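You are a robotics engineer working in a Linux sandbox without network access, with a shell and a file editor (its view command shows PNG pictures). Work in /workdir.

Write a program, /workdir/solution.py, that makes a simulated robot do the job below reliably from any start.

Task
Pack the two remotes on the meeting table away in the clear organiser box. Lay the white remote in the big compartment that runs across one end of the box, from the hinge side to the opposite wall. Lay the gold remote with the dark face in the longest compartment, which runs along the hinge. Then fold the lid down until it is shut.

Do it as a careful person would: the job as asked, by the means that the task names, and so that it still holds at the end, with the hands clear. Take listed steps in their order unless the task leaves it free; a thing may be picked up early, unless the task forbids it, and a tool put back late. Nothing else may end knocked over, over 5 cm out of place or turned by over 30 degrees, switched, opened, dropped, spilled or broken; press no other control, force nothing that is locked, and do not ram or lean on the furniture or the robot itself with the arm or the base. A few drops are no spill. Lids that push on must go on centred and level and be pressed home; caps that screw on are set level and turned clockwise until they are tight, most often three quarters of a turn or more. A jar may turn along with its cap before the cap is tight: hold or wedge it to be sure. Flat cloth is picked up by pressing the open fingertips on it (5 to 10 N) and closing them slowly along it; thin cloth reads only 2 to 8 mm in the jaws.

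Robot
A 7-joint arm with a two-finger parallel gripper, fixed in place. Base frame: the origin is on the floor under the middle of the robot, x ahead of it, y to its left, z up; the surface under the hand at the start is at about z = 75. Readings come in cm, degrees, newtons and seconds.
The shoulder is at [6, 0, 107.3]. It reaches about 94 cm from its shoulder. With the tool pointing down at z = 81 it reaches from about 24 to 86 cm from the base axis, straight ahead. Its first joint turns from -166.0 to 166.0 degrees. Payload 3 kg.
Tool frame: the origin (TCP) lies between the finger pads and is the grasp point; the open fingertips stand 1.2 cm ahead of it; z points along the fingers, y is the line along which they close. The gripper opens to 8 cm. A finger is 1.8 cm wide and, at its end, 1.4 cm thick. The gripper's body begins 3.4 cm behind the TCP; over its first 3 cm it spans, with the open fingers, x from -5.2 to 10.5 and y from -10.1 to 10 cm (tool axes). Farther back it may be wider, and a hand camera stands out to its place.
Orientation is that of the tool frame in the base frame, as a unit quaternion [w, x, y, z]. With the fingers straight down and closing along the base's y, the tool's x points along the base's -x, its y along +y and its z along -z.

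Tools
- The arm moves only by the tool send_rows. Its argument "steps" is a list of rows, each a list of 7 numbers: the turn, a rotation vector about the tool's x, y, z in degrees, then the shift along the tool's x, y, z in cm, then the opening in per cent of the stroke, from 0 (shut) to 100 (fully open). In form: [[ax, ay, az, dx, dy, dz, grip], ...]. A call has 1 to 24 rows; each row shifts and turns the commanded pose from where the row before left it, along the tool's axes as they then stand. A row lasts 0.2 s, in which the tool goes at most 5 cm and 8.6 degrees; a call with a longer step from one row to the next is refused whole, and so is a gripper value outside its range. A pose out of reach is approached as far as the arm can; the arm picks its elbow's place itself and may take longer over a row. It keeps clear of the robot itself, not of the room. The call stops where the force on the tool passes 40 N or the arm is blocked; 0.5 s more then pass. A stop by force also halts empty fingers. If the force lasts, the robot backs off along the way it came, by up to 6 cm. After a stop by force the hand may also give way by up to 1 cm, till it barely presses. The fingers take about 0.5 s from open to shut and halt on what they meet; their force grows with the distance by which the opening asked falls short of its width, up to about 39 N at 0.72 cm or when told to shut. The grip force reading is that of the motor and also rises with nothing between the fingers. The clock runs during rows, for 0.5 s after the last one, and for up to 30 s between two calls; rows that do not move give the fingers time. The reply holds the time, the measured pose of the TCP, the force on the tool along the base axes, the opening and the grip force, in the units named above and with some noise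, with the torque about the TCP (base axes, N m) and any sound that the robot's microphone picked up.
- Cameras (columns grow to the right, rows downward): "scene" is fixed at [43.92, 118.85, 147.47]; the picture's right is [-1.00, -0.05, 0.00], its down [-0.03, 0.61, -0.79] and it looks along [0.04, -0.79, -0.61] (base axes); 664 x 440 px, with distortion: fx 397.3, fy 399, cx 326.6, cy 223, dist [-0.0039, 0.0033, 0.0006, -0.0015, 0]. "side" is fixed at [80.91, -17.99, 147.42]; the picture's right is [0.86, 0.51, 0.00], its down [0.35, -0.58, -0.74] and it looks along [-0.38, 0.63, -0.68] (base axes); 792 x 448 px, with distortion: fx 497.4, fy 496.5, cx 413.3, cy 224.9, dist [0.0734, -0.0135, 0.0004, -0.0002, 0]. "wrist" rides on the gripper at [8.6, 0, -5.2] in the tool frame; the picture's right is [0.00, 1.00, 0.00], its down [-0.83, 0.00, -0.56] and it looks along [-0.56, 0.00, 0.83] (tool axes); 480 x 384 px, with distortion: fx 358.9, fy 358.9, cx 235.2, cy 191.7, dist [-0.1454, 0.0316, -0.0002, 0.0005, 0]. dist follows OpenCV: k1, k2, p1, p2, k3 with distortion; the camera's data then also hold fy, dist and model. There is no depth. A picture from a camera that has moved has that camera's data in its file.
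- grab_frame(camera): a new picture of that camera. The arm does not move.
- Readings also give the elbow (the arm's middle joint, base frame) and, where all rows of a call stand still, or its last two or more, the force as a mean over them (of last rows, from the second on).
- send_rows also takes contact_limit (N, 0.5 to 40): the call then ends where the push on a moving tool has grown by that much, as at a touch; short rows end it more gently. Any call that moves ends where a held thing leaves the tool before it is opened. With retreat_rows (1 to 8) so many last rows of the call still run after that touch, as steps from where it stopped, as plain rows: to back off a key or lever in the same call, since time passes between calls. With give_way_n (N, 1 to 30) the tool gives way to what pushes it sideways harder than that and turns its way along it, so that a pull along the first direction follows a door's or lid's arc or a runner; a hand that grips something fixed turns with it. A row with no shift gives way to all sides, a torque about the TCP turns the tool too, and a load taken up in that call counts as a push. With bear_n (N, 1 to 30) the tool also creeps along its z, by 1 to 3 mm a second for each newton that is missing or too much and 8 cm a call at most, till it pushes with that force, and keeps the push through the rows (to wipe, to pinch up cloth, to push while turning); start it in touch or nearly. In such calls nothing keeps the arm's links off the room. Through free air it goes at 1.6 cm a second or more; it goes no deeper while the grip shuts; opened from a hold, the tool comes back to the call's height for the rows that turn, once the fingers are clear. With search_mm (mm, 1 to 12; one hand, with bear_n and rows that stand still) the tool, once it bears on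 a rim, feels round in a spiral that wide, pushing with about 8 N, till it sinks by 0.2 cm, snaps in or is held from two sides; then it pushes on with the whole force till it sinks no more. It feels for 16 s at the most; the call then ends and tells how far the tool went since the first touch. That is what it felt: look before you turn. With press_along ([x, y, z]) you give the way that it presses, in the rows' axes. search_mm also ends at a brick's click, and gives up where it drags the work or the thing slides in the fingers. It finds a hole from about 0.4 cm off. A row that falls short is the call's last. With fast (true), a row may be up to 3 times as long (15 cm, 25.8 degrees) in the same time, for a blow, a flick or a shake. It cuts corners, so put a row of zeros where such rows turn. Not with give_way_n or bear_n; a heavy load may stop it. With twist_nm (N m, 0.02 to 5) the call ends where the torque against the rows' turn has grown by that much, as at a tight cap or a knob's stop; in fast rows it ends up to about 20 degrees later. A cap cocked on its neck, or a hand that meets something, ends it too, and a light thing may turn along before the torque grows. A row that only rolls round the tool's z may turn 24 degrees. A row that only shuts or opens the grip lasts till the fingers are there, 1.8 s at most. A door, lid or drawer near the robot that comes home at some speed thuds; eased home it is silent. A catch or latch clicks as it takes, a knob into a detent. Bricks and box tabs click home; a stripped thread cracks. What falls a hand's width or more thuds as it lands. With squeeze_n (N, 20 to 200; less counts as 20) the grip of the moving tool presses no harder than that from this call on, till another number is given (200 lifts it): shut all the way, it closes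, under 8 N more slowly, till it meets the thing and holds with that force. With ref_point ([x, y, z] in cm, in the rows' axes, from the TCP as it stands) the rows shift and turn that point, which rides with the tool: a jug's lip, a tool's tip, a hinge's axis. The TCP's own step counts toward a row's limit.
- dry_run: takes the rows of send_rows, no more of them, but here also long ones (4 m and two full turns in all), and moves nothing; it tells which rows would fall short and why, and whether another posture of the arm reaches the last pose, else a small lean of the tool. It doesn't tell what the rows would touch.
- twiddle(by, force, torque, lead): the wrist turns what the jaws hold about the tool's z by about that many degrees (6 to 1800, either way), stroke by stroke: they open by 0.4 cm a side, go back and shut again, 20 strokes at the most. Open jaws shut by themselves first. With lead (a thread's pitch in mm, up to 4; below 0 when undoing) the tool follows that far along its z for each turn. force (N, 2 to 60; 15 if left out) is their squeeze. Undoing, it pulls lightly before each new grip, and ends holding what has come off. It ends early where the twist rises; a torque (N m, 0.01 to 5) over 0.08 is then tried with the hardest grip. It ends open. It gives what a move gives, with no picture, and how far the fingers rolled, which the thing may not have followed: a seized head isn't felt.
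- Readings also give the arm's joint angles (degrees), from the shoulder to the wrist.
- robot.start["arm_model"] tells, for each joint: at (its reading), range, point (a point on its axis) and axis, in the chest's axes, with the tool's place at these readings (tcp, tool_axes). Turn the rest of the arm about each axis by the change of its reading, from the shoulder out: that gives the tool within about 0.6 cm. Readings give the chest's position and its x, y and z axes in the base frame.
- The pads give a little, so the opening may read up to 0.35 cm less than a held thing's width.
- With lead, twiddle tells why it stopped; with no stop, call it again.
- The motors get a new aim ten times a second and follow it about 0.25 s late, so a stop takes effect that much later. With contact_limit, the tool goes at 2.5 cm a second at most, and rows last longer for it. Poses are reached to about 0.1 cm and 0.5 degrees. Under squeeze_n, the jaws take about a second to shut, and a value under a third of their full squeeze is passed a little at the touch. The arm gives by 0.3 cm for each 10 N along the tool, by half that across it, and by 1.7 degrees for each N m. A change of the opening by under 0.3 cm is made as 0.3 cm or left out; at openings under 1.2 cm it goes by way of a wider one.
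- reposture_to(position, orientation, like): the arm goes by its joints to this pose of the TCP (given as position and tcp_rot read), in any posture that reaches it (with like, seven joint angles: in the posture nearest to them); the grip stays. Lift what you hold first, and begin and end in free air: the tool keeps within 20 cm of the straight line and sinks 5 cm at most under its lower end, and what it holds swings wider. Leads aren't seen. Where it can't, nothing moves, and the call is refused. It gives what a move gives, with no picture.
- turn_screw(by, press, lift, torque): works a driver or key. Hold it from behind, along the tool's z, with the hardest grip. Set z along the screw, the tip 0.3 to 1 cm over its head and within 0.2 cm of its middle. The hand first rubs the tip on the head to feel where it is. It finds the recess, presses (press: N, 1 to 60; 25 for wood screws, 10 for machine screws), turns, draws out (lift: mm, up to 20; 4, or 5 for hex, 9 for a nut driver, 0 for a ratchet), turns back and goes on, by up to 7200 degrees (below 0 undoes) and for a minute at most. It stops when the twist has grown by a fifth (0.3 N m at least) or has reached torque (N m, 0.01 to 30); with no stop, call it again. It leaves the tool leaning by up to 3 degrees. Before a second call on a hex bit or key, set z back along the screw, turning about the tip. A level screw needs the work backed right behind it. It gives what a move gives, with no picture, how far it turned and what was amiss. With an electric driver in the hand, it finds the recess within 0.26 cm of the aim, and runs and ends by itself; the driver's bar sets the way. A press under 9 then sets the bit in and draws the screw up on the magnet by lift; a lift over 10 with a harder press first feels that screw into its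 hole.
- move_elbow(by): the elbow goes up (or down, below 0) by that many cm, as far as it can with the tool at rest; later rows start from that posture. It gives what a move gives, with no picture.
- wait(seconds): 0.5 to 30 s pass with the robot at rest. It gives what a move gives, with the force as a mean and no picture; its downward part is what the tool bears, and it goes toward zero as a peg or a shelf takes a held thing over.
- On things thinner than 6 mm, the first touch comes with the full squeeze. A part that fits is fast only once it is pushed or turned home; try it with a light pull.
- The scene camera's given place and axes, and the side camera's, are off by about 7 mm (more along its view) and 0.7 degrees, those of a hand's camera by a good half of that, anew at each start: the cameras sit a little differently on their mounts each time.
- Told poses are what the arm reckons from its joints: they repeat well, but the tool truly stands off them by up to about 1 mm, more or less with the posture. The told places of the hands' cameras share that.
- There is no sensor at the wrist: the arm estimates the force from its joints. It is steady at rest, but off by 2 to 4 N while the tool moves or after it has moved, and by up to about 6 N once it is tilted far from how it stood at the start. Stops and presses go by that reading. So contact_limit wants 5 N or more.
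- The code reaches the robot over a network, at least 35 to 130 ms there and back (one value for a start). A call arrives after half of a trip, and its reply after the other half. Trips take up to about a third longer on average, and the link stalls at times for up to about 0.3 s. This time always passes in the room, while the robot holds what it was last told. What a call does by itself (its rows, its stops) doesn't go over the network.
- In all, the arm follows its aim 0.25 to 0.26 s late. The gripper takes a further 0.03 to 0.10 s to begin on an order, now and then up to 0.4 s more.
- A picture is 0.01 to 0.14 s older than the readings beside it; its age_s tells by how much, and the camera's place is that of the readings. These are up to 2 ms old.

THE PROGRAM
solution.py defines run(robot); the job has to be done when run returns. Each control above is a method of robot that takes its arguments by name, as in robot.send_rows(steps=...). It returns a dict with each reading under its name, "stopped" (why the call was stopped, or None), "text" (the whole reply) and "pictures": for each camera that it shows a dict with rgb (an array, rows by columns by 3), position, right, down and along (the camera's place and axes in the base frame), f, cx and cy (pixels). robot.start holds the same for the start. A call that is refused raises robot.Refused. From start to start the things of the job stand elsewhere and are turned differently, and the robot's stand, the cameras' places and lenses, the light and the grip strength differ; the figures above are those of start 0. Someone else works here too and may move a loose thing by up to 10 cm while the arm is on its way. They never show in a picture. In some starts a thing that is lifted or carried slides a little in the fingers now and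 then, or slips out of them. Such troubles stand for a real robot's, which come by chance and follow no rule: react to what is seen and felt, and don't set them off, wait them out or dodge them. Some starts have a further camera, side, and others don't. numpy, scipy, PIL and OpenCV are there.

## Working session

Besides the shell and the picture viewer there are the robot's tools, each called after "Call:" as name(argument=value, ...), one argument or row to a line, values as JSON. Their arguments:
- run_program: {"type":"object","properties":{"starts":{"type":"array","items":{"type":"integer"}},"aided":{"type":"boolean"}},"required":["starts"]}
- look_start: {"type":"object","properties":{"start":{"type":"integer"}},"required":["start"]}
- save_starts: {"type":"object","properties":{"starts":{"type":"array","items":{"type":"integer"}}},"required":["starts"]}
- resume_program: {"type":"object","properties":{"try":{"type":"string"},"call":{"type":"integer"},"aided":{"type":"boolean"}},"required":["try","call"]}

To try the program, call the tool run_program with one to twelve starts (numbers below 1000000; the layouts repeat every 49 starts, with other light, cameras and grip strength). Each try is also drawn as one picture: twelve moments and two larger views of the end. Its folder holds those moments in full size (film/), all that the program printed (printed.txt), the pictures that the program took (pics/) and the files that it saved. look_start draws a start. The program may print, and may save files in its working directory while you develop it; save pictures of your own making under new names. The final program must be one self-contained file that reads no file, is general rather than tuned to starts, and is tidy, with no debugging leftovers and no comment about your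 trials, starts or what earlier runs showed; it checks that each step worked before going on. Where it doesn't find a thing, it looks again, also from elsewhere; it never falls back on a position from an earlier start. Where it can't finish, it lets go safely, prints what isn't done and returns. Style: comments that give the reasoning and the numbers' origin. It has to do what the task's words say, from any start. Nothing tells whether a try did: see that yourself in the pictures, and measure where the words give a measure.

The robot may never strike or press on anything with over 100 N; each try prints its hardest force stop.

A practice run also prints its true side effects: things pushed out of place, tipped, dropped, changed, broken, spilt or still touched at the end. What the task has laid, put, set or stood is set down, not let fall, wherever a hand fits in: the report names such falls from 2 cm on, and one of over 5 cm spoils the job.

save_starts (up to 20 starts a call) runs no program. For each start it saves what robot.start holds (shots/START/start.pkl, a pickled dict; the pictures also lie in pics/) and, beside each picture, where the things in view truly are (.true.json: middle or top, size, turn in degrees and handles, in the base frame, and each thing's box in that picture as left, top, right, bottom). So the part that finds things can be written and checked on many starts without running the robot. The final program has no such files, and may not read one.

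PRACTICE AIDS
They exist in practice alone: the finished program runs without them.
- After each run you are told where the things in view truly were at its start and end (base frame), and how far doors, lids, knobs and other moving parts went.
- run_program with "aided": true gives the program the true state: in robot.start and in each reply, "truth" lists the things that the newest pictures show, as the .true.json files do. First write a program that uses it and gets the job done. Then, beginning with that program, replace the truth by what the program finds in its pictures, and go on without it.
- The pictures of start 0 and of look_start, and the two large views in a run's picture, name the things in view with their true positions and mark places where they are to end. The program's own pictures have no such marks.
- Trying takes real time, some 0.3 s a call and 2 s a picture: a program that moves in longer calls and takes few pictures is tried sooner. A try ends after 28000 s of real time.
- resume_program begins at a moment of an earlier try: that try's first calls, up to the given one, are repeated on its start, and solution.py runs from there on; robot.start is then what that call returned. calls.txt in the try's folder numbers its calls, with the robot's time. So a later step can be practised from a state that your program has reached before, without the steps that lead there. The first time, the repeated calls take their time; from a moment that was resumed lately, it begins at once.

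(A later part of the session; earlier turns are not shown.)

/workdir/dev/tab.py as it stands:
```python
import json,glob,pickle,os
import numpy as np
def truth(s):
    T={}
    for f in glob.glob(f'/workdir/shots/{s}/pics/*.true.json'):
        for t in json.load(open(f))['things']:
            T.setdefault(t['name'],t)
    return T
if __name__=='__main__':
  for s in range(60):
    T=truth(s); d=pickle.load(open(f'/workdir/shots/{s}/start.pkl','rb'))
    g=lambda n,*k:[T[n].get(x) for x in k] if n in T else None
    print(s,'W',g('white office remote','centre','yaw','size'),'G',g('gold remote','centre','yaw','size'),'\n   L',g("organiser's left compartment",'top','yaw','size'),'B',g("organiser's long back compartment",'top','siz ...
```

```bash
cd /workdir; cat > dev/mont.py <<'E'
import sys,cv2,numpy as np
def mont(files,out,cols=3,w=660,labels=None):
    ims=[]
    for i,f in enumerate(files):
        im=cv2.imread(f) if isinstance(f,str) else f
        im=cv2.resize(im,(w,int(im.shape[0]*w/im.shape[1])),interpolation=cv2.INTER_AREA if w<im.shape[1] else cv2.INTER_CUBIC)
        cv2.putText(im,labels[i] if labels else (f[-30:] if isinstance(f,str) else str(i)),(4,14),0,0.5,(0,255,255),1)
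        ims.append(im)
    h=max(i.shape[0] for i in ims)
    ims=[np.pad(i,((0,h-i.shape[0]),(0,0),(0,0))) for i in ims]
    while len(ims)%cols: ims.append(np.zeros_like(ims[0]))
    cv2.imwrite(out,np.vstack([np.hstack(ims[i:i+cols]) for i in range(0,len(ims),cols)]))
if __name__=='__main__':
    mont(sys.argv[4:],sys.argv[1],int(sys.argv[2]),int(sys.argv[3]))
E
python3 dev/mont.py dev/m1.png 3 660 $(for s in 1 3 9 11 15 25 27 28 36; do echo shots/$s/pics/000_scene.png; done)
python3 dev/mont.py dev/m2.png 3 660 $(for s in 1 3 9 11 15 25 27 28 36; do echo shots/$s/pics/000_side.png; done)
python3 dev/mont.py dev/m3.png 3 600 $(for s in 1 3 9 47 7 25 24 30 36; do echo shots/$s/pics/000_wrist.png; done)
grep -ho '{"name": "organiser box"[^}]*}' shots/*/pics/*.true.json
```

```text
{"name": "organiser box", "centre": [58.5, 31.0, 77.7], "size": [34.1, 19.6, 5.5], "yaw": -90.0, "tilt": 0, "foot_top_z": [75.0, 80.5], "box": [246, 235, 358, 379]}
{"name": "organiser box", "centre": [58.5, 31.0, 77.7], "size": [34.1, 19.6, 5.5], "yaw": -90.0, "tilt": 0, "foot_top_z": [75.0, 80.5], "box": [363, 210, 510, 358]}
{"name": "organiser box", "centre": [58.5, 31.0, 77.7], "size": [34.1, 19.6, 5.5], "yaw": -90.0, "tilt": 0, "foot_top_z": [75.0, 80.5], "box": [93, 87, 383, 231]}
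{"name": "organiser box", "centre": [58.4, 36.0, 77.7], "size": [34.1, 19.6, 5.5], "yaw": -90.0, "tilt": 0, "foot_top_z": [75.0, 80.5], "box": [227, 201, 373, 310]}
{"name": "organiser box", "centre": [58.4, 36.0, 77.7], "size": [34.1, 19.6, 5.5], "yaw": -90.0, "tilt": 0, "foot_top_z": [75.0, 80.5], "box": [340, 235, 468, 302]}
{"name": "organiser box", "centre": [58.4, 36.0, 77.7], "size": [34.1, 19.6, 5.5], "yaw": -90.0, "tilt": 0, "foot_top_z": [75.0, 80.5], "box": [163, 62, 446, 208]}
{"name": "organiser box", "centre": [58.4, 31.0, 77.7], "size": [34.1, 19.6, 5.5], "yaw": -90.0, "tilt": 0, "foot_top_z": [75.0, 80.5], "box": [236, 222, 404, 330]}
{"name": "organiser box", "centre": [58.4, 31.0, 77.7], "size": [34.1, 19.6, 5.5], "yaw": -90.0, "tilt": 0, "foot_top_z": [75.0, 80.5], "box": [287, 196, 418, 315]}
{"name": "organiser box", "centre": [58.4, 31.0, 77.7], "size": [34.1, 19.6, 5.5], "yaw": -90.0, "tilt": 0, "foot_top_z": [75.0, 80.5], "box": [211, 11, 491, 179]}
{"name": "organiser box", "centre": [61.8, 27.9, 77.7], "size": [34.1, 19.6, 5.5], "yaw": -45.0, "tilt": 0, "foot_top_z": [75.0, 80.5], "box": [305, 197, 448, 364]}
{"name": "organiser box", "centre": [61.8, 27.9, 77.7], "size": [34.1, 19.6, 5.5], "yaw": -45.0, "tilt": 0, "foot_top_z": [75.0, 80.5], "box": [329, 172, 428, 280]}
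{"name": "organiser box", "centre": [61.8, 27.9, 77.7], "size": [34.1, 19.6, 5.5], "yaw": -45.0, "tilt": 0, "foot_top_z": [75.0, 80.5], "box": [113, 8, 403, 267]}
{"name": "organiser box", "centre": [53.5, 36.0, 77.7], "size": [34.1, 19.6, 5.5], "yaw": -90.0, "tilt": 0, "foot_top_z": [75.0, 80.5], "box": [243, 237, 426, 350]}
{"name": "organiser box", "centre": [53.5, 36.0, 77.7], "size": [34.1, 19.6, 5.5], "yaw": -90.0, "tilt": 0, "foot_top_z": [75.0, 80.5], "box": [318, 197, 462, 332]}
{"name": "organiser box", "centre": [53.5, 36.0, 77.7], "size": [34.1, 19.6, 5.5], "yaw": -90.0, "tilt": 0, "foot_top_z": [75.0, 80.5], "box": [173, 32, 477, 193]}
```

View /workdir/dev/m1.png

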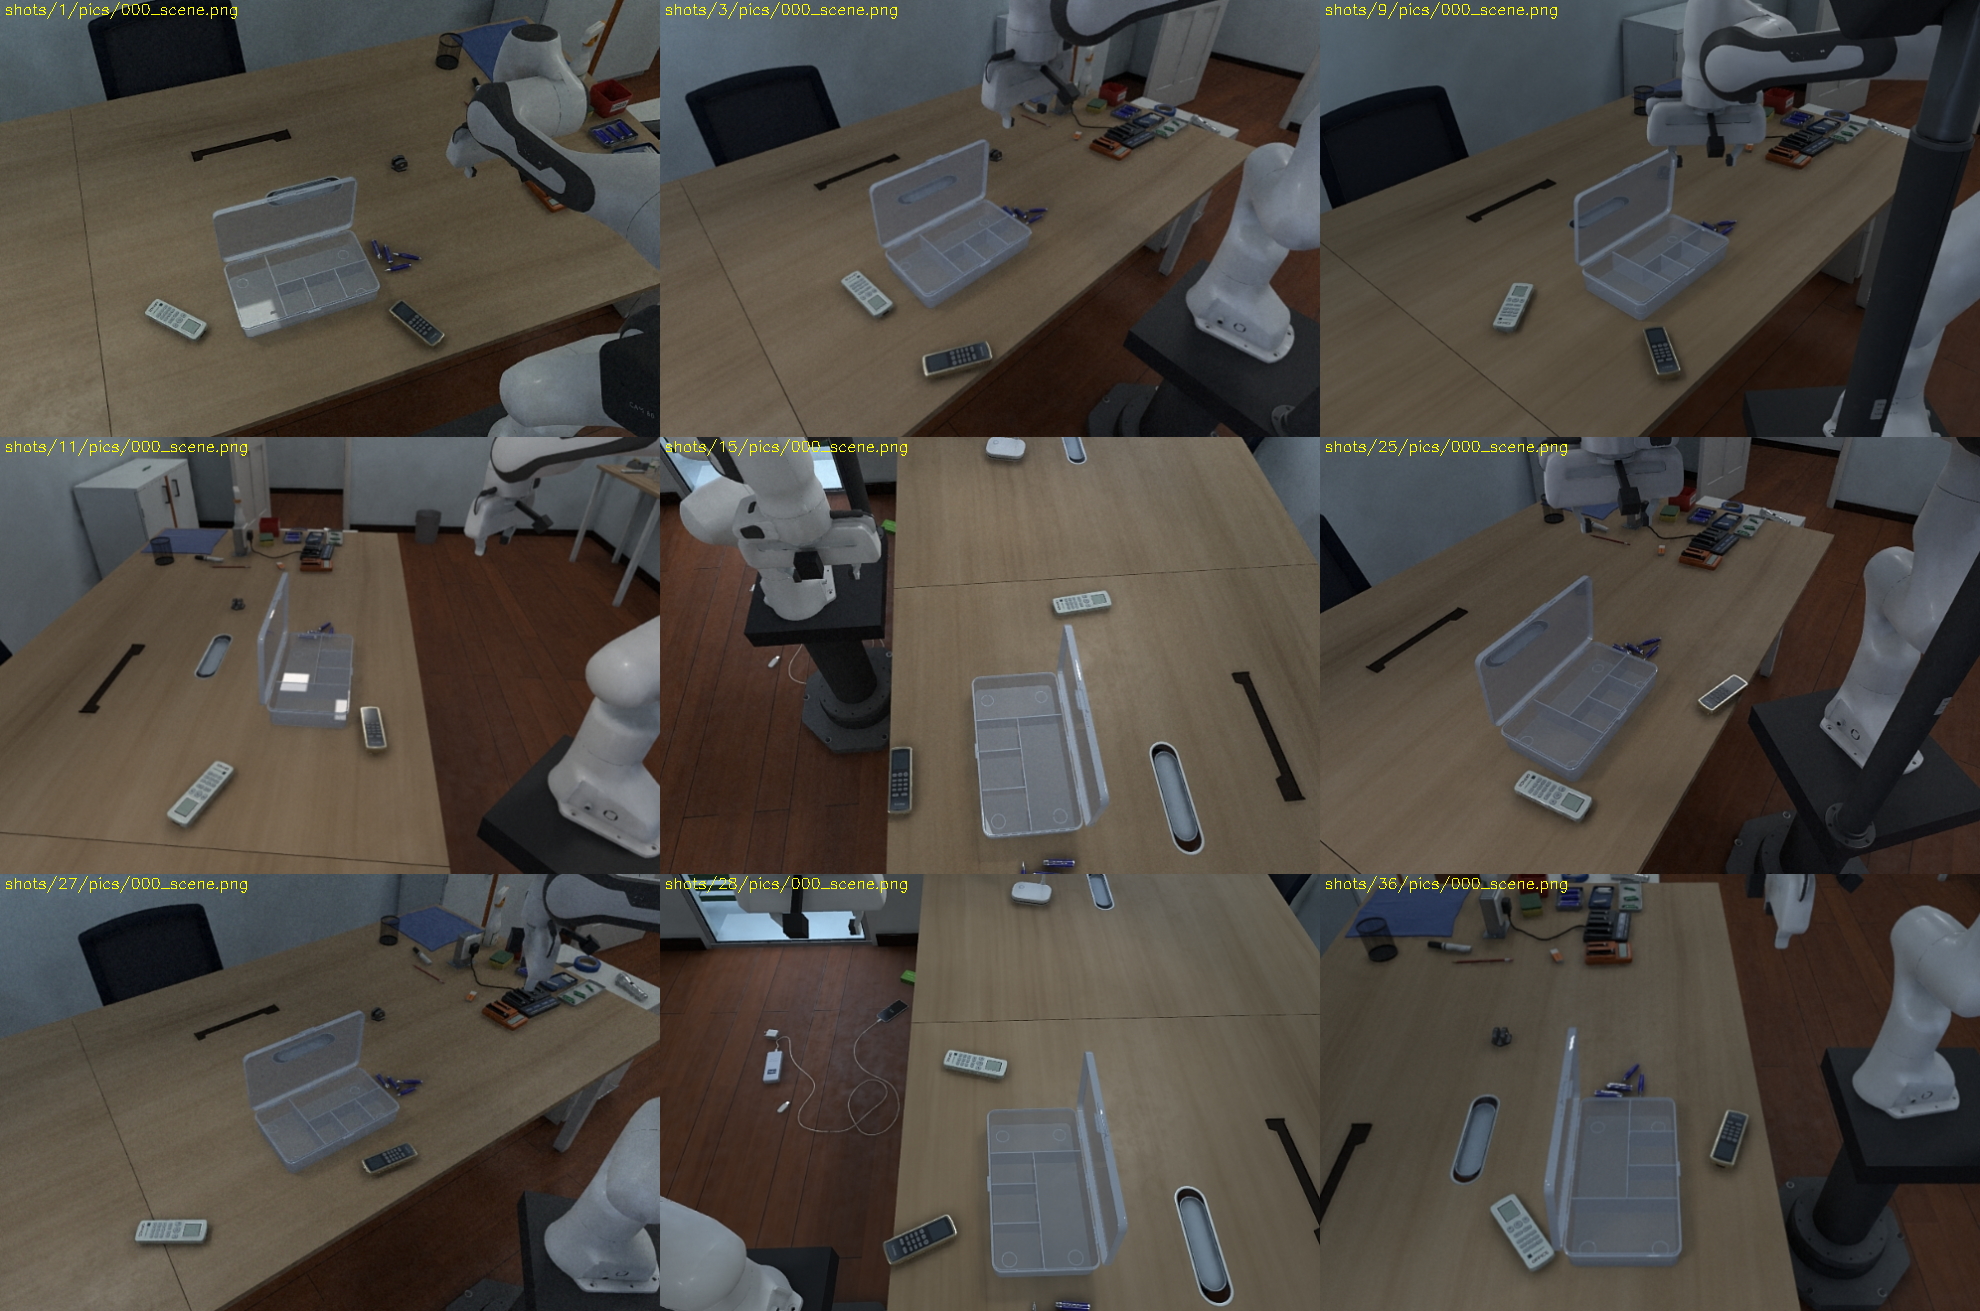

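View /workdir/dev/m2.png

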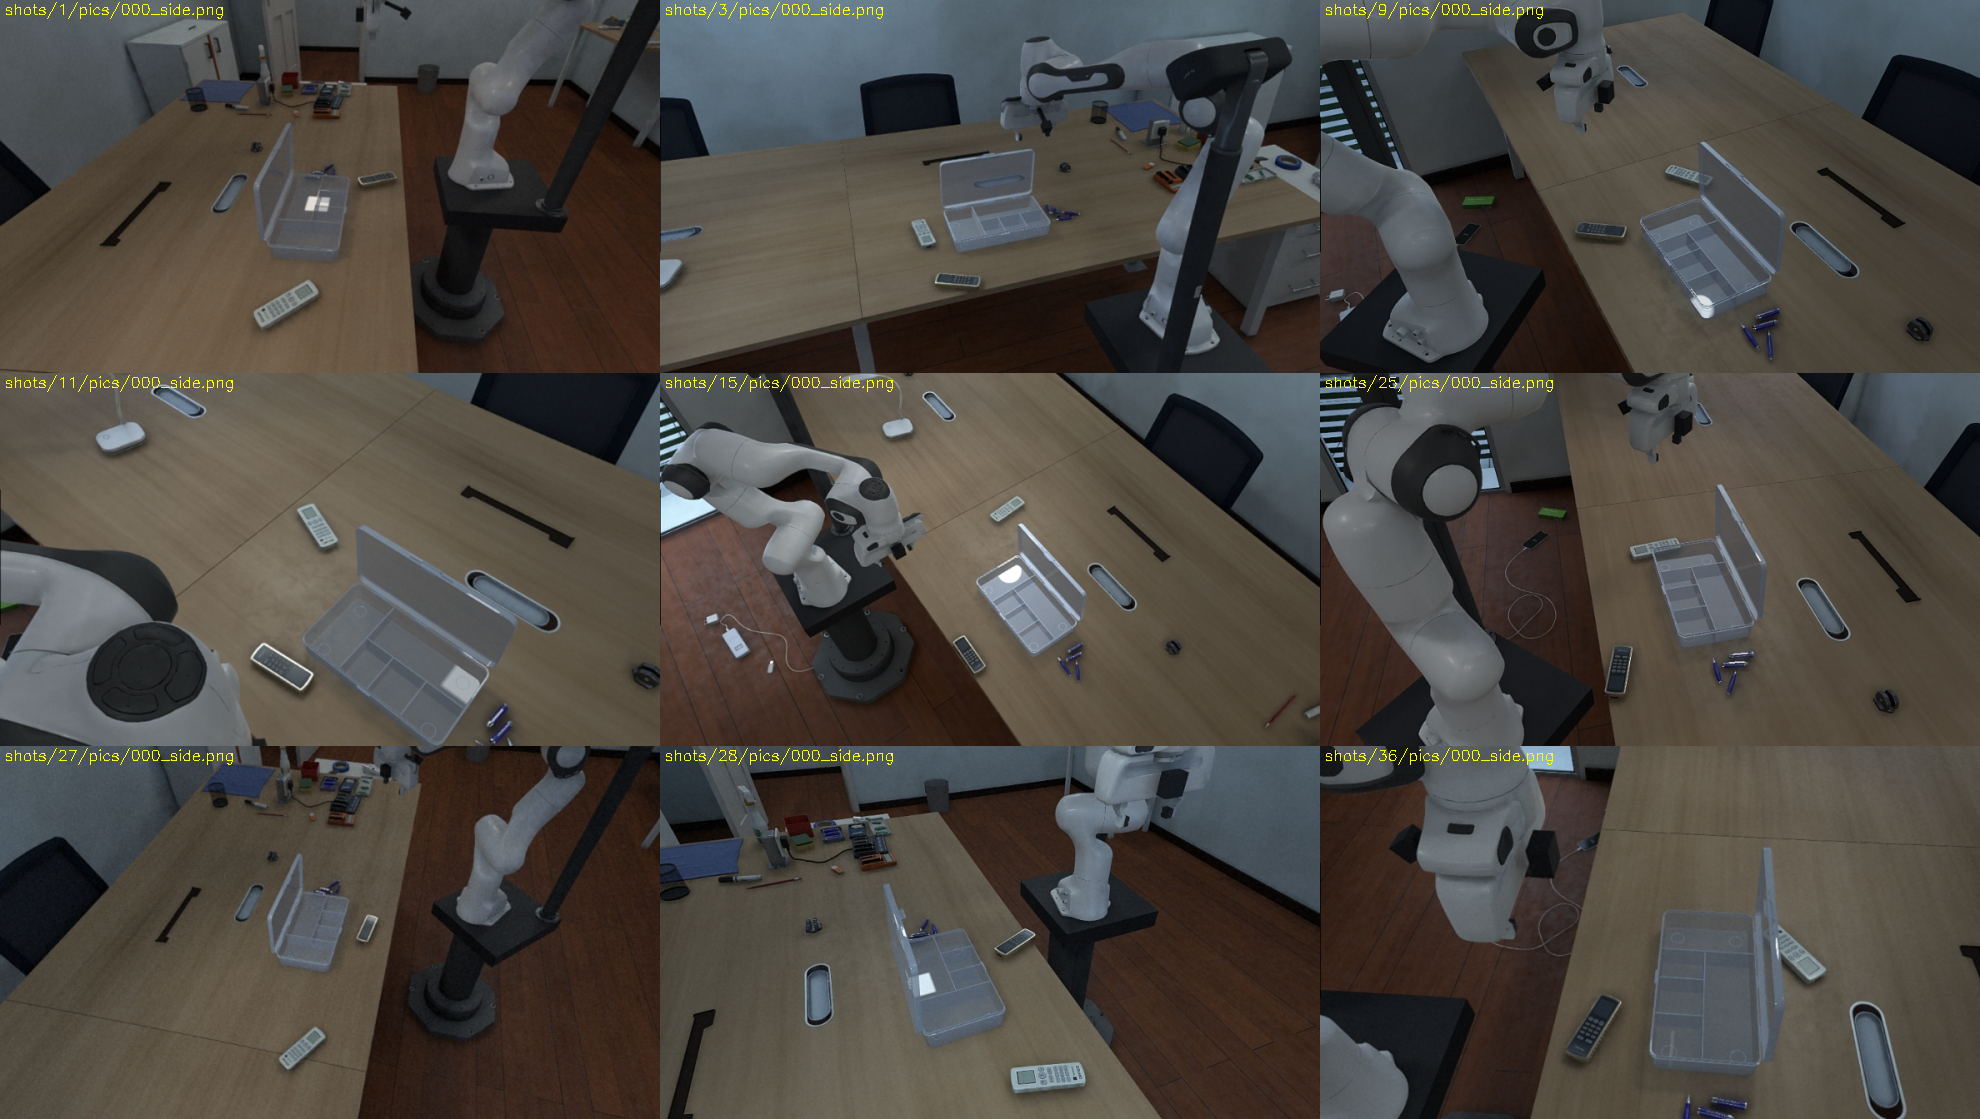

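View /workdir/dev/m3.png

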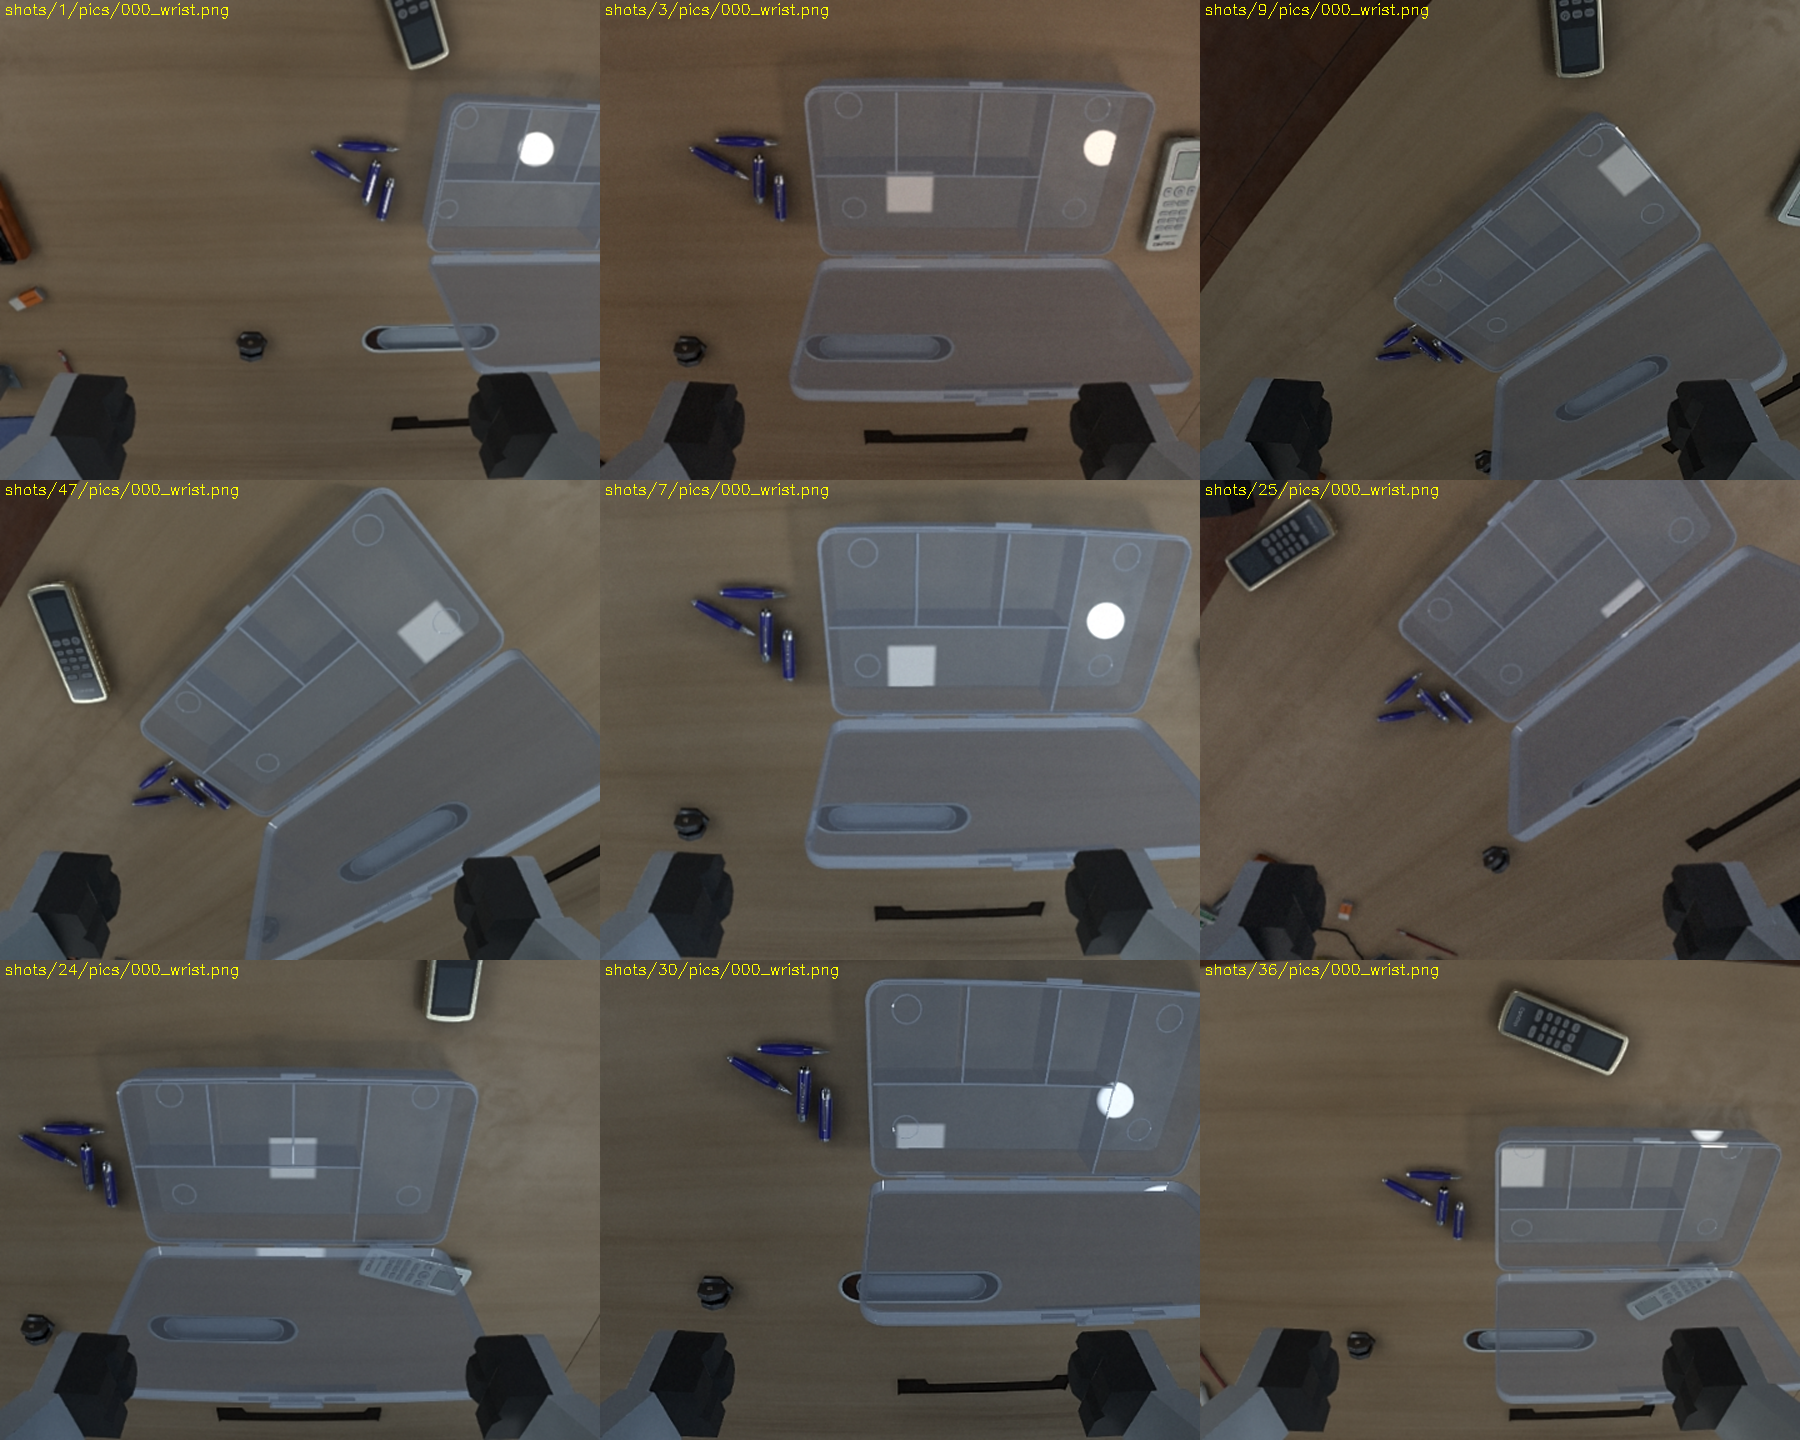

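```bash
cd /workdir; cat > dev/lay.py <<'E'
from tab import *
import matplotlib
E
python3 -c "import matplotlib" ; cat > dev/lay.py <<'E'
from tab import *
def boxpose(T):
    L=T["organiser's left compartment"]; a=np.radians(L['yaw']+90)
    u=np.array([np.cos(a),np.sin(a)]); v=np.array([-u[1],u[0]])
    p=np.array(T['organiser lid']['pivot'][:2])
    return p-10.35*u,a,u,v
if __name__=='__main__':
  for s in range(49):
    T=truth(s); c,a,u,v=boxpose(T); o=f'{s:2d} box {c.round(1)} {np.degrees(a):4.0f} sh({(np.array([6,0])-c)@u:5.1f},{(np.array([6,0])-c)@v:5.1f})'
    for n in('white office remote','gold remote'):
        p=np.array(T[n]['centre'][:2]); ax=T[n]['yaw']+90
        rad=np.degrees(np.arctan2(p[1],p[0]-6))
        o+=f' | uv({(p-c)@u:5.1f},{(p-c)@v:5.1f}) ax{(ax-np.degrees(a)+90)%180-90:4.0f} r{np.hypot(p[0]-6,p[1]):5.1f} off{(ax-rad+90)%180-90:4.0f}'
    print(o)
E
cd dev; python3 lay.py; python3 -c "
import cv2
a=cv2.imread('../shots/36/pics/000_side.png')[0:260,60:330]
b=cv2.imread('../shots/9/pics/000_scene.png')[0:200,300:520]
c=cv2.imread('../shots/0/pics/000_side.png')[0:240,150:400]
from mont import mont
mont([a,b,c],'m1.png',3,660)"
```

```text
 0 box [58.4 36. ]    0 sh(-52.4,-36.0) | uv( -8.6, 37.1) ax  88 r 85.2 off  29 | uv(-20.5,-12.1) ax -38 r 39.9 off -75
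 1 box [58.4 31. ]    0 sh(-52.4,-31.0) | uv(  1.2, 31.1) ax  42 r 82.0 off  -7 | uv(-18.8,-22.3) ax  24 r 34.7 off   9
 2 box [58.4 31. ]    0 sh(-52.4,-31.0) | uv(  4.0, 32.9) ax  12 r 85.2 off -37 | uv(-21.3,-18.8) ax  30 r 33.4 off   9
 3 box [58.4 36. ]    0 sh(-52.4,-36.0) | uv(  4.2, 25.6) ax   5 r 83.7 off -42 | uv(-23.5, 19.9) ax  65 r 62.9 off   2
 4 box [58.4 31. ]    0 sh(-52.4,-31.0) | uv( -5.5, 35.3) ax  45 r 81.2 off -10 | uv(-20.1, 15.4) ax  22 r 56.5 off -33
 5 box [63.4 31. ]    0 sh(-57.4,-31.0) | uv(-19.4, 29.0) ax  76 r 71.0 off  18 | uv(-17.3,  5.2) ax  59 r 54.0 off  17
 6 box [53.4 26. ]    0 sh(-47.4,-26.0) | uv(-15.9, 43.3) ax -11 r 76.1 off -77 | uv(-18.6, 10.0) ax -88 r 46.1 off  41
 7 box [53.4 36. ]    0 sh(-47.4,-36.0) | uv(  8.8, 31.4) ax  36 r 87.8 off -14 | uv(-20.0,-20.4) ax -53 r 31.5 off -83
 8 box [53.4 31. ]    0 sh(-47.4,-31.0) | uv( -4.4, 41.7) ax  14 r 84.5 off -45 | uv(-22.6,-23.2) ax  19 r 26.0 off   2
 9 box [54.8 35. ]   45 sh(-59.2,  9.8) | uv( 15.5, 32.5) ax -56 r 78.1 off -73 | uv(-18.7, 21.7) ax -36 r 42.2 off -52
10 box [58.4 31. ]    0 sh(-52.4,-31.0) | uv( -8.0, 32.5) ax  63 r 77.5 off   8 | uv(-18.1, 14.5) ax  49 r 57.0 off  -4
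11 box [68.9 20.9]   45 sh(-59.2, 29.7) | uv( 19.0, 37.8) ax  68 r 78.7 off  62 | uv(-15.1, 17.1) ax -83 r 45.9 off -67
12 box [47.7 42. ]   45 sh(-59.2, -0.2) | uv(  8.2, 47.0) ax   2 r 82.3 off -33 | uv(-18.5, 16.7) ax  70 r 44.0 off  47
13 box [58.4 26. ]    0 sh(-52.4,-26.0) | uv( -4.6, 36.8) ax  14 r 78.9 off -39 | uv(-22.8, 15.3) ax -21 r 50.8 off -75
14 box [63.4 26. ]    0 sh(-57.4,-26.0) | uv(-17.5, 37.6) ax -78 r 75.1 off  44 | uv(-22.7, 13.9) ax  69 r 52.9 off  20
15 box [54.  53.4]   90 sh(-53.4, 48.0) | uv( 21.1, 39.3) ax   6 r 75.0 off  13 | uv(-25.7, -3.7) ax -90 r 58.7 off -28
16 box [58.4 36. ]    0 sh(-52.4,-36.0) | uv( 19.4, 12.0) ax  56 r 86.4 off  22 | uv(-17.4,  4.2) ax -71 r 53.3 off  60
17 box [58.4 36. ]    0 sh(-52.4,-36.0) | uv( 10.8, 22.8) ax -14 r 86.3 off -57 | uv(-22.2,-17.6) ax -86 r 35.4 off  63
18 box [58.4 26. ]    0 sh(-52.4,-26.0) | uv(-12.1, 44.4) ax -54 r 81.1 off  66 | uv(-19.3,-22.4) ax  87 r 33.3 off  81
19 box [58.4 31. ]    0 sh(-52.4,-31.0) | uv( -4.1, 43.5) ax  36 r 88.8 off -21 | uv(-14.0, -2.4) ax -87 r 47.9 off  56
20 box [58.4 31. ]    0 sh(-52.4,-31.0) | uv( 12.5, 29.7) ax  62 r 88.9 off  19 | uv(-18.6, 20.6) ax  14 r 61.7 off -43
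21 box [53.4 31. ]    0 sh(-47.4,-31.0) | uv(  3.9, 40.3) ax  72 r 87.8 off  18 | uv(-15.5, -3.3) ax -78 r 42.2 off  61
22 box [58.4 31. ]    0 sh(-52.4,-31.0) | uv(-21.3, 37.8) ax  47 r 75.5 off -19 | uv(-18.3, 13.1) ax   9 r 55.7 off -43
23 box [68.9 20.9]   45 sh(-59.2, 29.7) | uv(  0.7, 46.7) ax -90 r 62.3 off  74 | uv(-24.2,  7.6) ax  78 r 41.4 off -70
24 box [58.4 31. ]    0 sh(-52.4,-31.0) | uv( 17.8, 15.8) ax  73 r 84.4 off  39 | uv(-21.1, 14.0) ax   1 r 54.8 off -54
25 box [22.9 59.7]   45 sh(-54.1,-30.3) | uv( -7.1, 21.3) ax   5 r 69.8 off -43 | uv(-24.8,-20.3) ax  72 r 31.0 off  53
26 box [53.4 31. ]    0 sh(-47.4,-31.0) | uv(-16.7, 34.7) ax -31 r 72.5 off  84 | uv(-16.8,  4.4) ax  66 r 46.8 off  17
27 box [ 66.8 -23. ]  -45 sh(-59.2,-26.7) | uv( -8.2, 46.5) ax  57 r 89.2 off   2 | uv(-18.8, -6.1) ax  82 r 45.4 off  55
28 box [ 26.  -53.4]  270 sh(-53.4,-20.0) | uv(-11.7, 33.5) ax -16 r 67.8 off -68 | uv(-22.9, -9.6) ax  24 r 32.2 off   5
29 box [53.4 31. ]    0 sh(-47.4,-31.0) | uv(-15.1, 15.5) ax  83 r 56.6 off  28 | uv(-18.7, -4.1) ax -45 r 39.3 off -88
30 box [58.4 31. ]    0 sh(-52.4,-31.0) | uv(-14.2, 30.9) ax  88 r 72.7 off  30 | uv(-20.5,  5.8) ax  27 r 48.7 off -22
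31 box [ 26.  -58.4]  270 sh(-58.4,-20.0) | uv(-12.0, 36.0) ax  -1 r 72.8 off -51 | uv(-23.6,-20.2) ax  88 r 34.8 off  88
32 box [58.4 26. ]    0 sh(-52.4,-26.0) | uv(-17.4, 36.6) ax  37 r 71.7 off -24 | uv(-17.8, -1.6) ax -63 r 42.3 off  82
33 box [54.  53.4]   90 sh(-53.4, 48.0) | uv( 23.6, 33.0) ax -71 r 78.5 off -60 | uv(-21.2, 19.1) ax  30 r 43.3 off  72
34 box [54.8 27.9]   45 sh(-54.2, 14.8) | uv( 11.0, 44.8) ax -80 r 71.8 off  75 | uv(-14.6,-21.4) ax  86 r 53.7 off -52
35 box [58.4 36. ]    0 sh(-52.4,-36.0) | uv( -5.8, 42.2) ax  59 r 91.0 off  -0 | uv(-21.0,-12.5) ax -90 r 39.2 off  53
36 box [63.4 26. ]    0 sh(-57.4,-26.0) | uv( 18.4, 10.7) ax -52 r 84.2 off -78 | uv(-20.4,-10.0) ax  69 r 40.3 off  46
37 box [58.4 26. ]    0 sh(-52.4,-26.0) | uv(-19.3, 14.5) ax -22 r 52.3 off -73 | uv(-21.5, -5.5) ax  72 r 37.1 off  38
38 box [63.4 36. ]    0 sh(-57.4,-36.0) | uv(-16.8, 30.6) ax -78 r 78.0 off  43 | uv(-19.4,-14.8) ax  59 r 43.5 off  30
39 box [58.4 31. ]    0 sh(-52.4,-31.0) | uv(-18.0, 42.3) ax -90 r 81.0 off  25 | uv(-19.8,-18.9) ax  87 r 34.8 off  67
40 box [58.4 31. ]    0 sh(-52.4,-31.0) | uv(-20.7, 19.8) ax -23 r 59.9 off -81 | uv(-24.2,  5.8) ax  86 r 46.4 off  33
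41 box [61.8 42.1]   45 sh(-69.2,  9.7) | uv( -9.2, 48.4) ax -29 r 71.4 off -62 | uv(-24.9,-15.5) ax  74 r 50.9 off -76
42 box [44.  53.4]   90 sh(-53.4, 38.0) | uv( 18.0, 35.3) ax  68 r 71.5 off  70 | uv(-17.4,-13.2) ax -89 r 62.6 off -34
43 box [58.4 31. ]    0 sh(-52.4,-31.0) | uv(-22.2, 20.9) ax  29 r 60.0 off -31 | uv(-18.7,  5.5) ax -59 r 49.7 off  74
44 box [58.4 31. ]    0 sh(-52.4,-31.0) | uv(-11.0, 38.0) ax  78 r 80.5 off  19 | uv(-19.1, 20.3) ax -77 r 61.2 off  46
45 box [58.4 36. ]    0 sh(-52.4,-36.0) | uv(  4.6, 24.3) ax -28 r 83.0 off -75 | uv(-18.4,-21.0) ax  14 r 37.2 off -10
46 box [58.4 31. ]    0 sh(-52.4,-31.0) | uv( 16.4, 10.5) ax  79 r 80.3 off  48 | uv(-22.7,-17.9) ax -55 r 32.5 off -79
47 box [61.8 27.9]   45 sh(-59.2, 19.7) | uv(  2.1, 44.8) ax -71 r 66.2 off  87 | uv(-19.8,-16.4) ax -38 r 53.4 off   5
48 box [58.4 36. ]    0 sh(-52.4,-36.0) | uv(-18.1, 26.0) ax -35 r 70.9 off  84 | uv(-25.3, -1.0) ax -72 r 44.3 off  56Traceback (most recent call last):
  File "<string>", line 1, in <module>
    import matplotlib
ModuleNotFoundError: No module named 'matplotlib'
```

View /workdir/dev/m1.png

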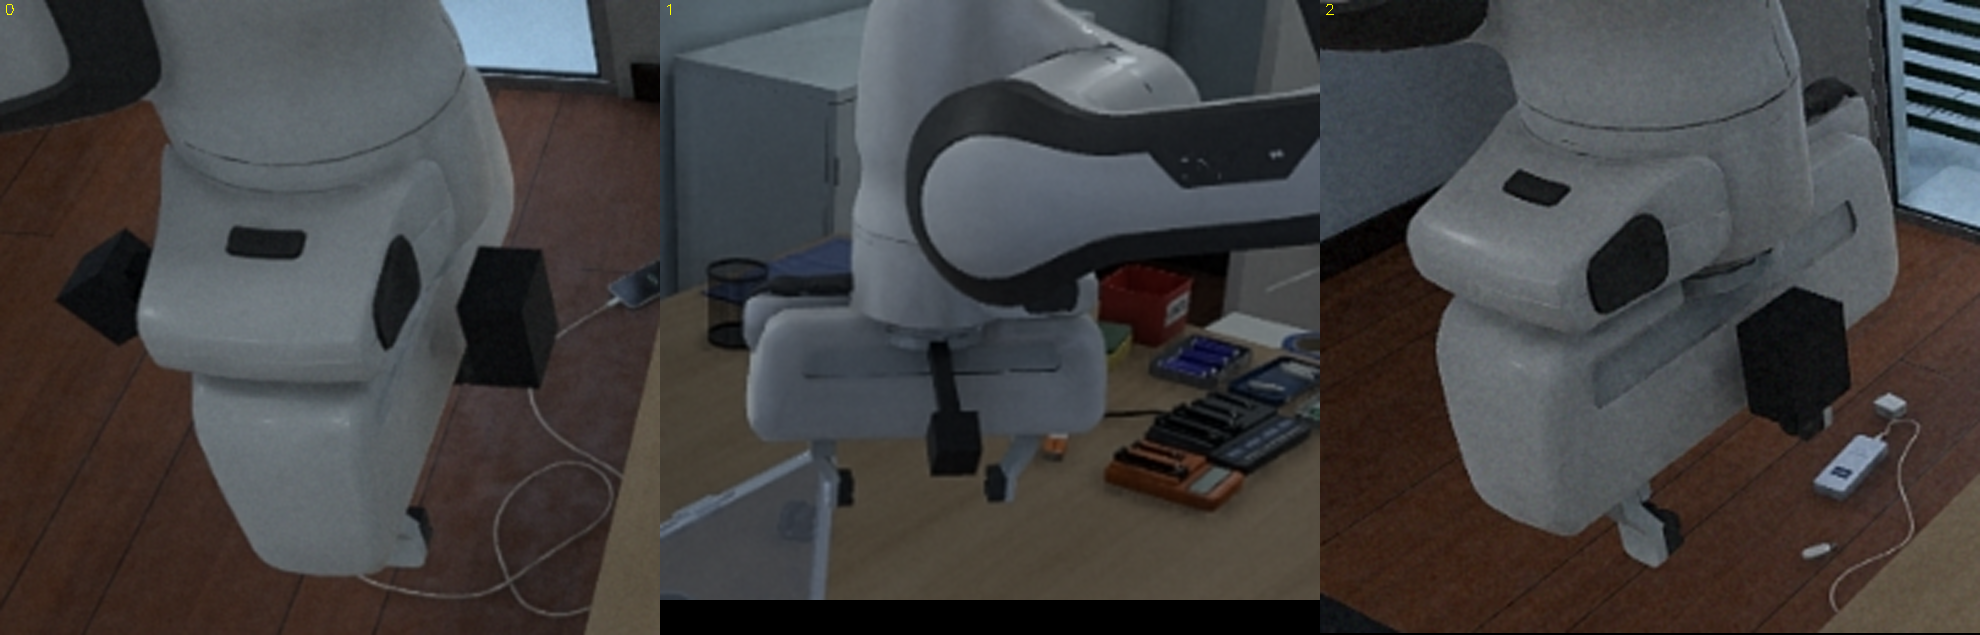

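```bash
cd /workdir; cat > dev/base.py <<'E'
import numpy as np, pickle, cv2
from scipy.spatial.transform import Rotation as Rot
def rotm(v): return Rot.from_rotvec(np.radians(v)).as_matrix()
def rotv(R): return np.degrees(Rot.from_matrix(R).as_rotvec())
def quat2R(q): return Rot.from_quat([q[1],q[2],q[3],q[0]]).as_matrix()
def down(yaw):
    "tool down, tool -x (away from camera) pointing along yaw"
    return rotm([0,0,yaw])@np.diag([-1.,1,-1])
class Arm:
    def __init__(s,robot):
        s.r=robot; s.last=robot.start; s.grip=100.; s.n=0; s.truth={}; s.note(robot.start)
    def note(s,o):
        if 'position' in o and o.get('position') is not None: s.last=o
        tr=o.get('truth')
        if tr:
            for t in (tr['things'] if isinstance(tr,dict) and 'things' in tr else tr): s.truth[t['name']]=t
        return o
    @property
    def p(s): return np.array(s.last['position'],float)
    @property
    def R(s): return quat2R(s.last['tcp_rot'])
    def path(s,poses,step=3.,astep=7.,grip=None,**kw):
        if grip is not None: s.grip=grip
        p,R=s.p,s.R; rows=[]
        for q,Q in poses:
            q=np.array(q,float); Q=R if Q is None else Q
            w=rotv(R.T@Q); n=max(1,int(np.ceil(max(np.linalg.norm(q-p)/step,np.linalg.norm(w)/astep))))
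            for i in range(n):
                Ri=R@rotm(w*i/n); rows.append([*(w/n),*(Ri.T@(q-p)/n),s.grip])
            p,R=q,Q
        for i in range(0,len(rows),24):
            o=s.note(s.r.send_rows(steps=[[float(x) for x in r] for r in rows[i:i+24]],**kw))
            if o['stopped']: print('STOP',o['stopped']); break
        return o
    def go(s,p,R=None,**kw): return s.path([(p,R)],**kw)
    def setgrip(s,g,**kw):
        s.grip=g; return s.note(s.r.send_rows(steps=[[0,0,0,0,0,0,float(g)]],**kw))
    def pic(s,cam,name=None):
        o=s.note(s.r.grab_frame(camera=cam)); d=dict(o['pictures'][cam]); d['tcp']=(s.p,s.R); d['truth']=dict(s.truth); d['grip']=s.last['grip_width']
        if name: pickle.dump(d,open(name+'.pkl','wb'))
        return d
    def show(s,t=''):
        o=s.last; print(t,'p',o['position'],'F',o['ft_force'],'w',o['grip_width'],o['gripper_force'],'q',o['joint angles'])
def boxframe(T):
    L=T["organiser's left compartment"]; a=L['yaw']+90; Rb=rotm([0,0,a])
    c=np.array(T['organiser lid']['pivot'])-10.35*Rb[:,0]; c[2]=0
    return c,a,Rb
E
cat > dev/e1.py <<'E'
def run(robot):
    A=Arm(robot); print(type(robot.start['truth']), str(robot.start['truth'])[:200])
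    c,a,Rb=boxframe(A.truth); B=lambda u,v,z: c+Rb@np.array([u,v,z])
    o=A.go(B(-5,0,118),down(a)); print(o.keys(), list(o['pictures'])); print(o['text']); A.pic('wrist','w0')
    A.go(B(-12,0,108),down(a)@rotm([0,34,0])); A.show(); A.pic('wrist','w1')
    A.go(B(-2,0,106),down(a)@rotm([0,34,0])); A.show(); A.pic('wrist','w2')
    A.go(B(0,0,110),down(a),grip=0); A.pic('wrist','w3')
    def lid():
        A.pic('scene'); print('   lid',A.truth['organiser lid'],A.truth.get('organiser latch',{}).get('now'),A.truth["organiser's left compartment"]['top'])
    A.go(B(3,-8,108)); A.go(B(3,-8,100)); A.show()
    # push the lid back with the finger tips along an arc of 18 cm
    def tip(ang,r=18.5): return B(10.35+r*np.cos(np.radians(180-ang)),-8,80.3+r*np.sin(np.radians(ang))+1.2)
    for ang in (100,115,130,145,160,175):
        A.path([(tip(x),None) for x in np.arange(ang-15,ang+1,5)],step=1,contact_limit=15); A.show(f'ang {ang}')
        lid(); p=A.p; A.go(p-Rb[:,0]*2+[0,0,1]); A.note(robot.wait(seconds=3)); lid(); A.go(p)
    A.go(A.p+[-5,0,15]); A.pic('wrist','w4'); A.pic('side')
E
cat dev/base.py dev/e1.py > solution.py
```

```text
(no output)
```

Call:
run_program(
  starts=[6],
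  aided=true,
)

```text
start 6: the program ran to its end; ended at 63 s after 49 calls; force stops 0; side effects: port cover right tipped; organiser tipped; organiser was pushed out of place; port cover right was pushed out of place; picture: runs/004_start6/film.png
truly, at the start (base frame, cm): white office remote middle [37.5, 69.3, 75.9], turned -101.0 degrees; organiser's left compartment top [53.7, 37.7, 75.2], turned -90.0 degrees; gold remote middle [34.8, 36.0, 75.9], turned -178.0 degrees; organiser's long back compartment top [58.2, 20.8, 75.2], turned -90.0 degrees; organiser lid middle [64.1, 26.0, 90.4], turned to 86.0 degrees (shut 0.0, open 191.0); organiser latch middle [62.0, 26.0, 101.0], turned to 26.0 degrees (shut 0.0, open 80.0)
truly, at the end (base frame, cm): white office remote middle [37.5, 69.3, 75.9], turned -101.0 degrees; organiser's left compartment top [52.0, 36.4, 82.3], turned -133.0 degrees; gold remote middle [33.2, 37.8, 75.9], turned 177.0 degrees; organiser's long back compartment top [37.2, 27.2, 82.8], turned -133.0 degrees; organiser lid middle [43.5, 28.4, 76.2], turned to -0.0 degrees (shut 0.0, open 191.0); cable port cover middle [90.5, 36.0, 75.6], turned 6.0 degrees; pen cap middle [58.1, 3.8, 75.8], turned -96.0 degrees; pen cap middle [56.1, 1.5, 75.8], turned 81.0 degrees; pen barrel middle [51.1, 0.9, 75.6], turned 176.0 degrees; organiser box middle [43.9, 27.9, 79.8], turned -133.0 degrees; pen barrel middle [53.7, -2.9, 75.6], turned 146.0 degrees; plastic cover strip middle [109.5, 26.9, 75.3], turned -89.0 degrees
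truly, parts that move: organiser lid turns from 0 (shut) to 191 (open) degrees: 86 at the start, -0 to 86 on the way, -0 at the end; organiser latch turns from 0 (shut) to 80 (open) degrees: 26 at the start, 22 to 26 on the way, 22 at the end; mode key slides from 0 (shut) to 1 (open) mm: -0 at the start, -0 to -0 on the way, -0 at the end; swing key slides from 0 (shut) to 1 (open) mm: -0 at the start, -0 to -0 on the way, -0 at the end; fan key slides from 0 (shut) to 1 (open) mm: -0 at the start, -0 to -0 on the way, -0 at the end; eco key slides from 0 (shut) to 1 (open) mm: -0 at the start, -0 to -0 on the way, -0 at the end; sleep key slides from 0 (shut) to 1 (open) mm: -0 at the start, -0 to -0 on the way, -0 at the end; power key slides from 0 (shut) to 1 (open) mm: -0 at the start, -0 to -0 on the way, -0 at the end
tre': [43.5, 28.4, 76.2], 'handles': [[48.4, 19.0, 76.0]], 'moves': 'turns', 'axis': [0.69, 0.73, 0.0], 'pivot': [36.3, 35.2, 78.3], 'now': -0.0, 'shut_open': [0.0, 191.0]} 22.0 [52.0, 36.4, 82.3]
ang 130 p [75.68, 17.84, 95.75] F [-1.0, 1.6, -0.3] w 0.0 16.2 q [27.3, 38.0, -17.0, 81.8, 11.6, 62.0, 8.3]
   lid {'name': 'organiser lid', 'centre': [43.5, 28.4, 76.2], 'handles': [[48.4, 19.0, 76.0]], 'moves': 'turns', 'axis': [0.69, 0.73, 0.0], 'pivot': [36.3, 35.2, 78.3], 'now': -0.0, 'shut_open': [0.0, 191.0]} 22.0 [52.0, 36.4, 82.3]
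   lid {'name': 'organiser lid', 'centre': [43.5, 28.4, 76.2], 'handles': [[48.4, 19.0, 76.0]], 'moves': 'turns', 'axis': [0.69, 0.73, 0.0], 'pivot': [36.3, 35.2, 78.3], 'now': -0.0, 'shut_open': [0.0, 191.0]} 22.0 [52.0, 36.4, 82.3]
ang 145 p [78.95, 17.95, 92.09] F [-2.1, 1.5, -0.2] w 0.0 16.7 q [24.4, 47.2, -15.5, 71.3, 12.5, 63.2, 8.0]
   lid {'name': 'organiser lid', 'centre': [43.5, 28.4, 76.2], 'handles': [[48.4, 19.0, 76.0]], 'moves': 'turns', 'axis': [0.69, 0.73, 0.0], 'pivot': [36.3, 35.2, 78.3], 'now': -0.0, 'shut_open': [0.0, 191.0]} 22.0 [52.0, 36.4, 82.3]
   lid {'name': 'organiser lid', 'centre': [43.5, 28.4, 76.2], 'handles': [[48.4, 19.0, 76.0]], 'moves': 'turns', 'axis': [0.69, 0.73, 0.0], 'pivot': [36.3, 35.2, 78.3], 'now': -0.0, 'shut_open': [0.0, 191.0]} 22.0 [52.0, 36.4, 82.3]
ang 160 p [81.27, 17.94, 87.83] F [-1.2, 0.9, -0.4] w 0.0 16.2 q [22.0, 55.9, -14.2, 61.9, 12.9, 63.6, 8.2]
   lid {'name': 'organiser lid', 'centre': [43.5, 28.4, 76.2], 'handles': [[48.4, 19.0, 76.0]], 'moves': 'turns', 'axis': [0.69, 0.73, 0.0], 'pivot': [36.3, 35.2, 78.3], 'now': -0.0, 'shut_open': [0.0, 191.0]} 22.0 [52.0, 36.4, 82.3]
   lid {'name': 'organiser lid', 'centre': [43.5, 28.4, 76.2], 'handles': [[48.4, 19.0, 76.0]], 'moves': 'turns', 'axis': [0.69, 0.73, 0.0], 'pivot': [36.3, 35.2, 78.3], 'now': -0.0, 'shut_open': [0.0, 191.0]} 22.0 [52.0, 36.4, 82.3]
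ang 175 p [82.17, 17.94, 83.1] F [-1.7, 0.1, -0.8] w 0.0 16.4 q [20.6, 62.8, -13.0, 56.3, 12.9, 62.2, 8.4]
   lid {'name': 'organiser lid', 'centre': [43.5, 28.4, 76.2], 'handles': [[48.4, 19.0, 76.0]], 'moves': 'turns', 'axis': [0.69, 0.73, 0.0], 'pivot': [36.3, 35.2, 78.3], 'now': -0.0, 'shut_open': [0.0, 191.0]} 22.0 [52.0, 36.4, 82.3]
   lid {'name': 'organiser lid', 'centre': [43.5, 28.4, 76.2], 'handles': [[48.4, 19.0, 76.0]], 'moves': 'turns', 'axis': [0.69, 0.73, 0.0], 'pivot': [36.3, 35.2, 78.3], 'now': -0.0, 'shut_open': [0.0, 191.0]} 22.0 [52.0, 36.4, 82.3]
```

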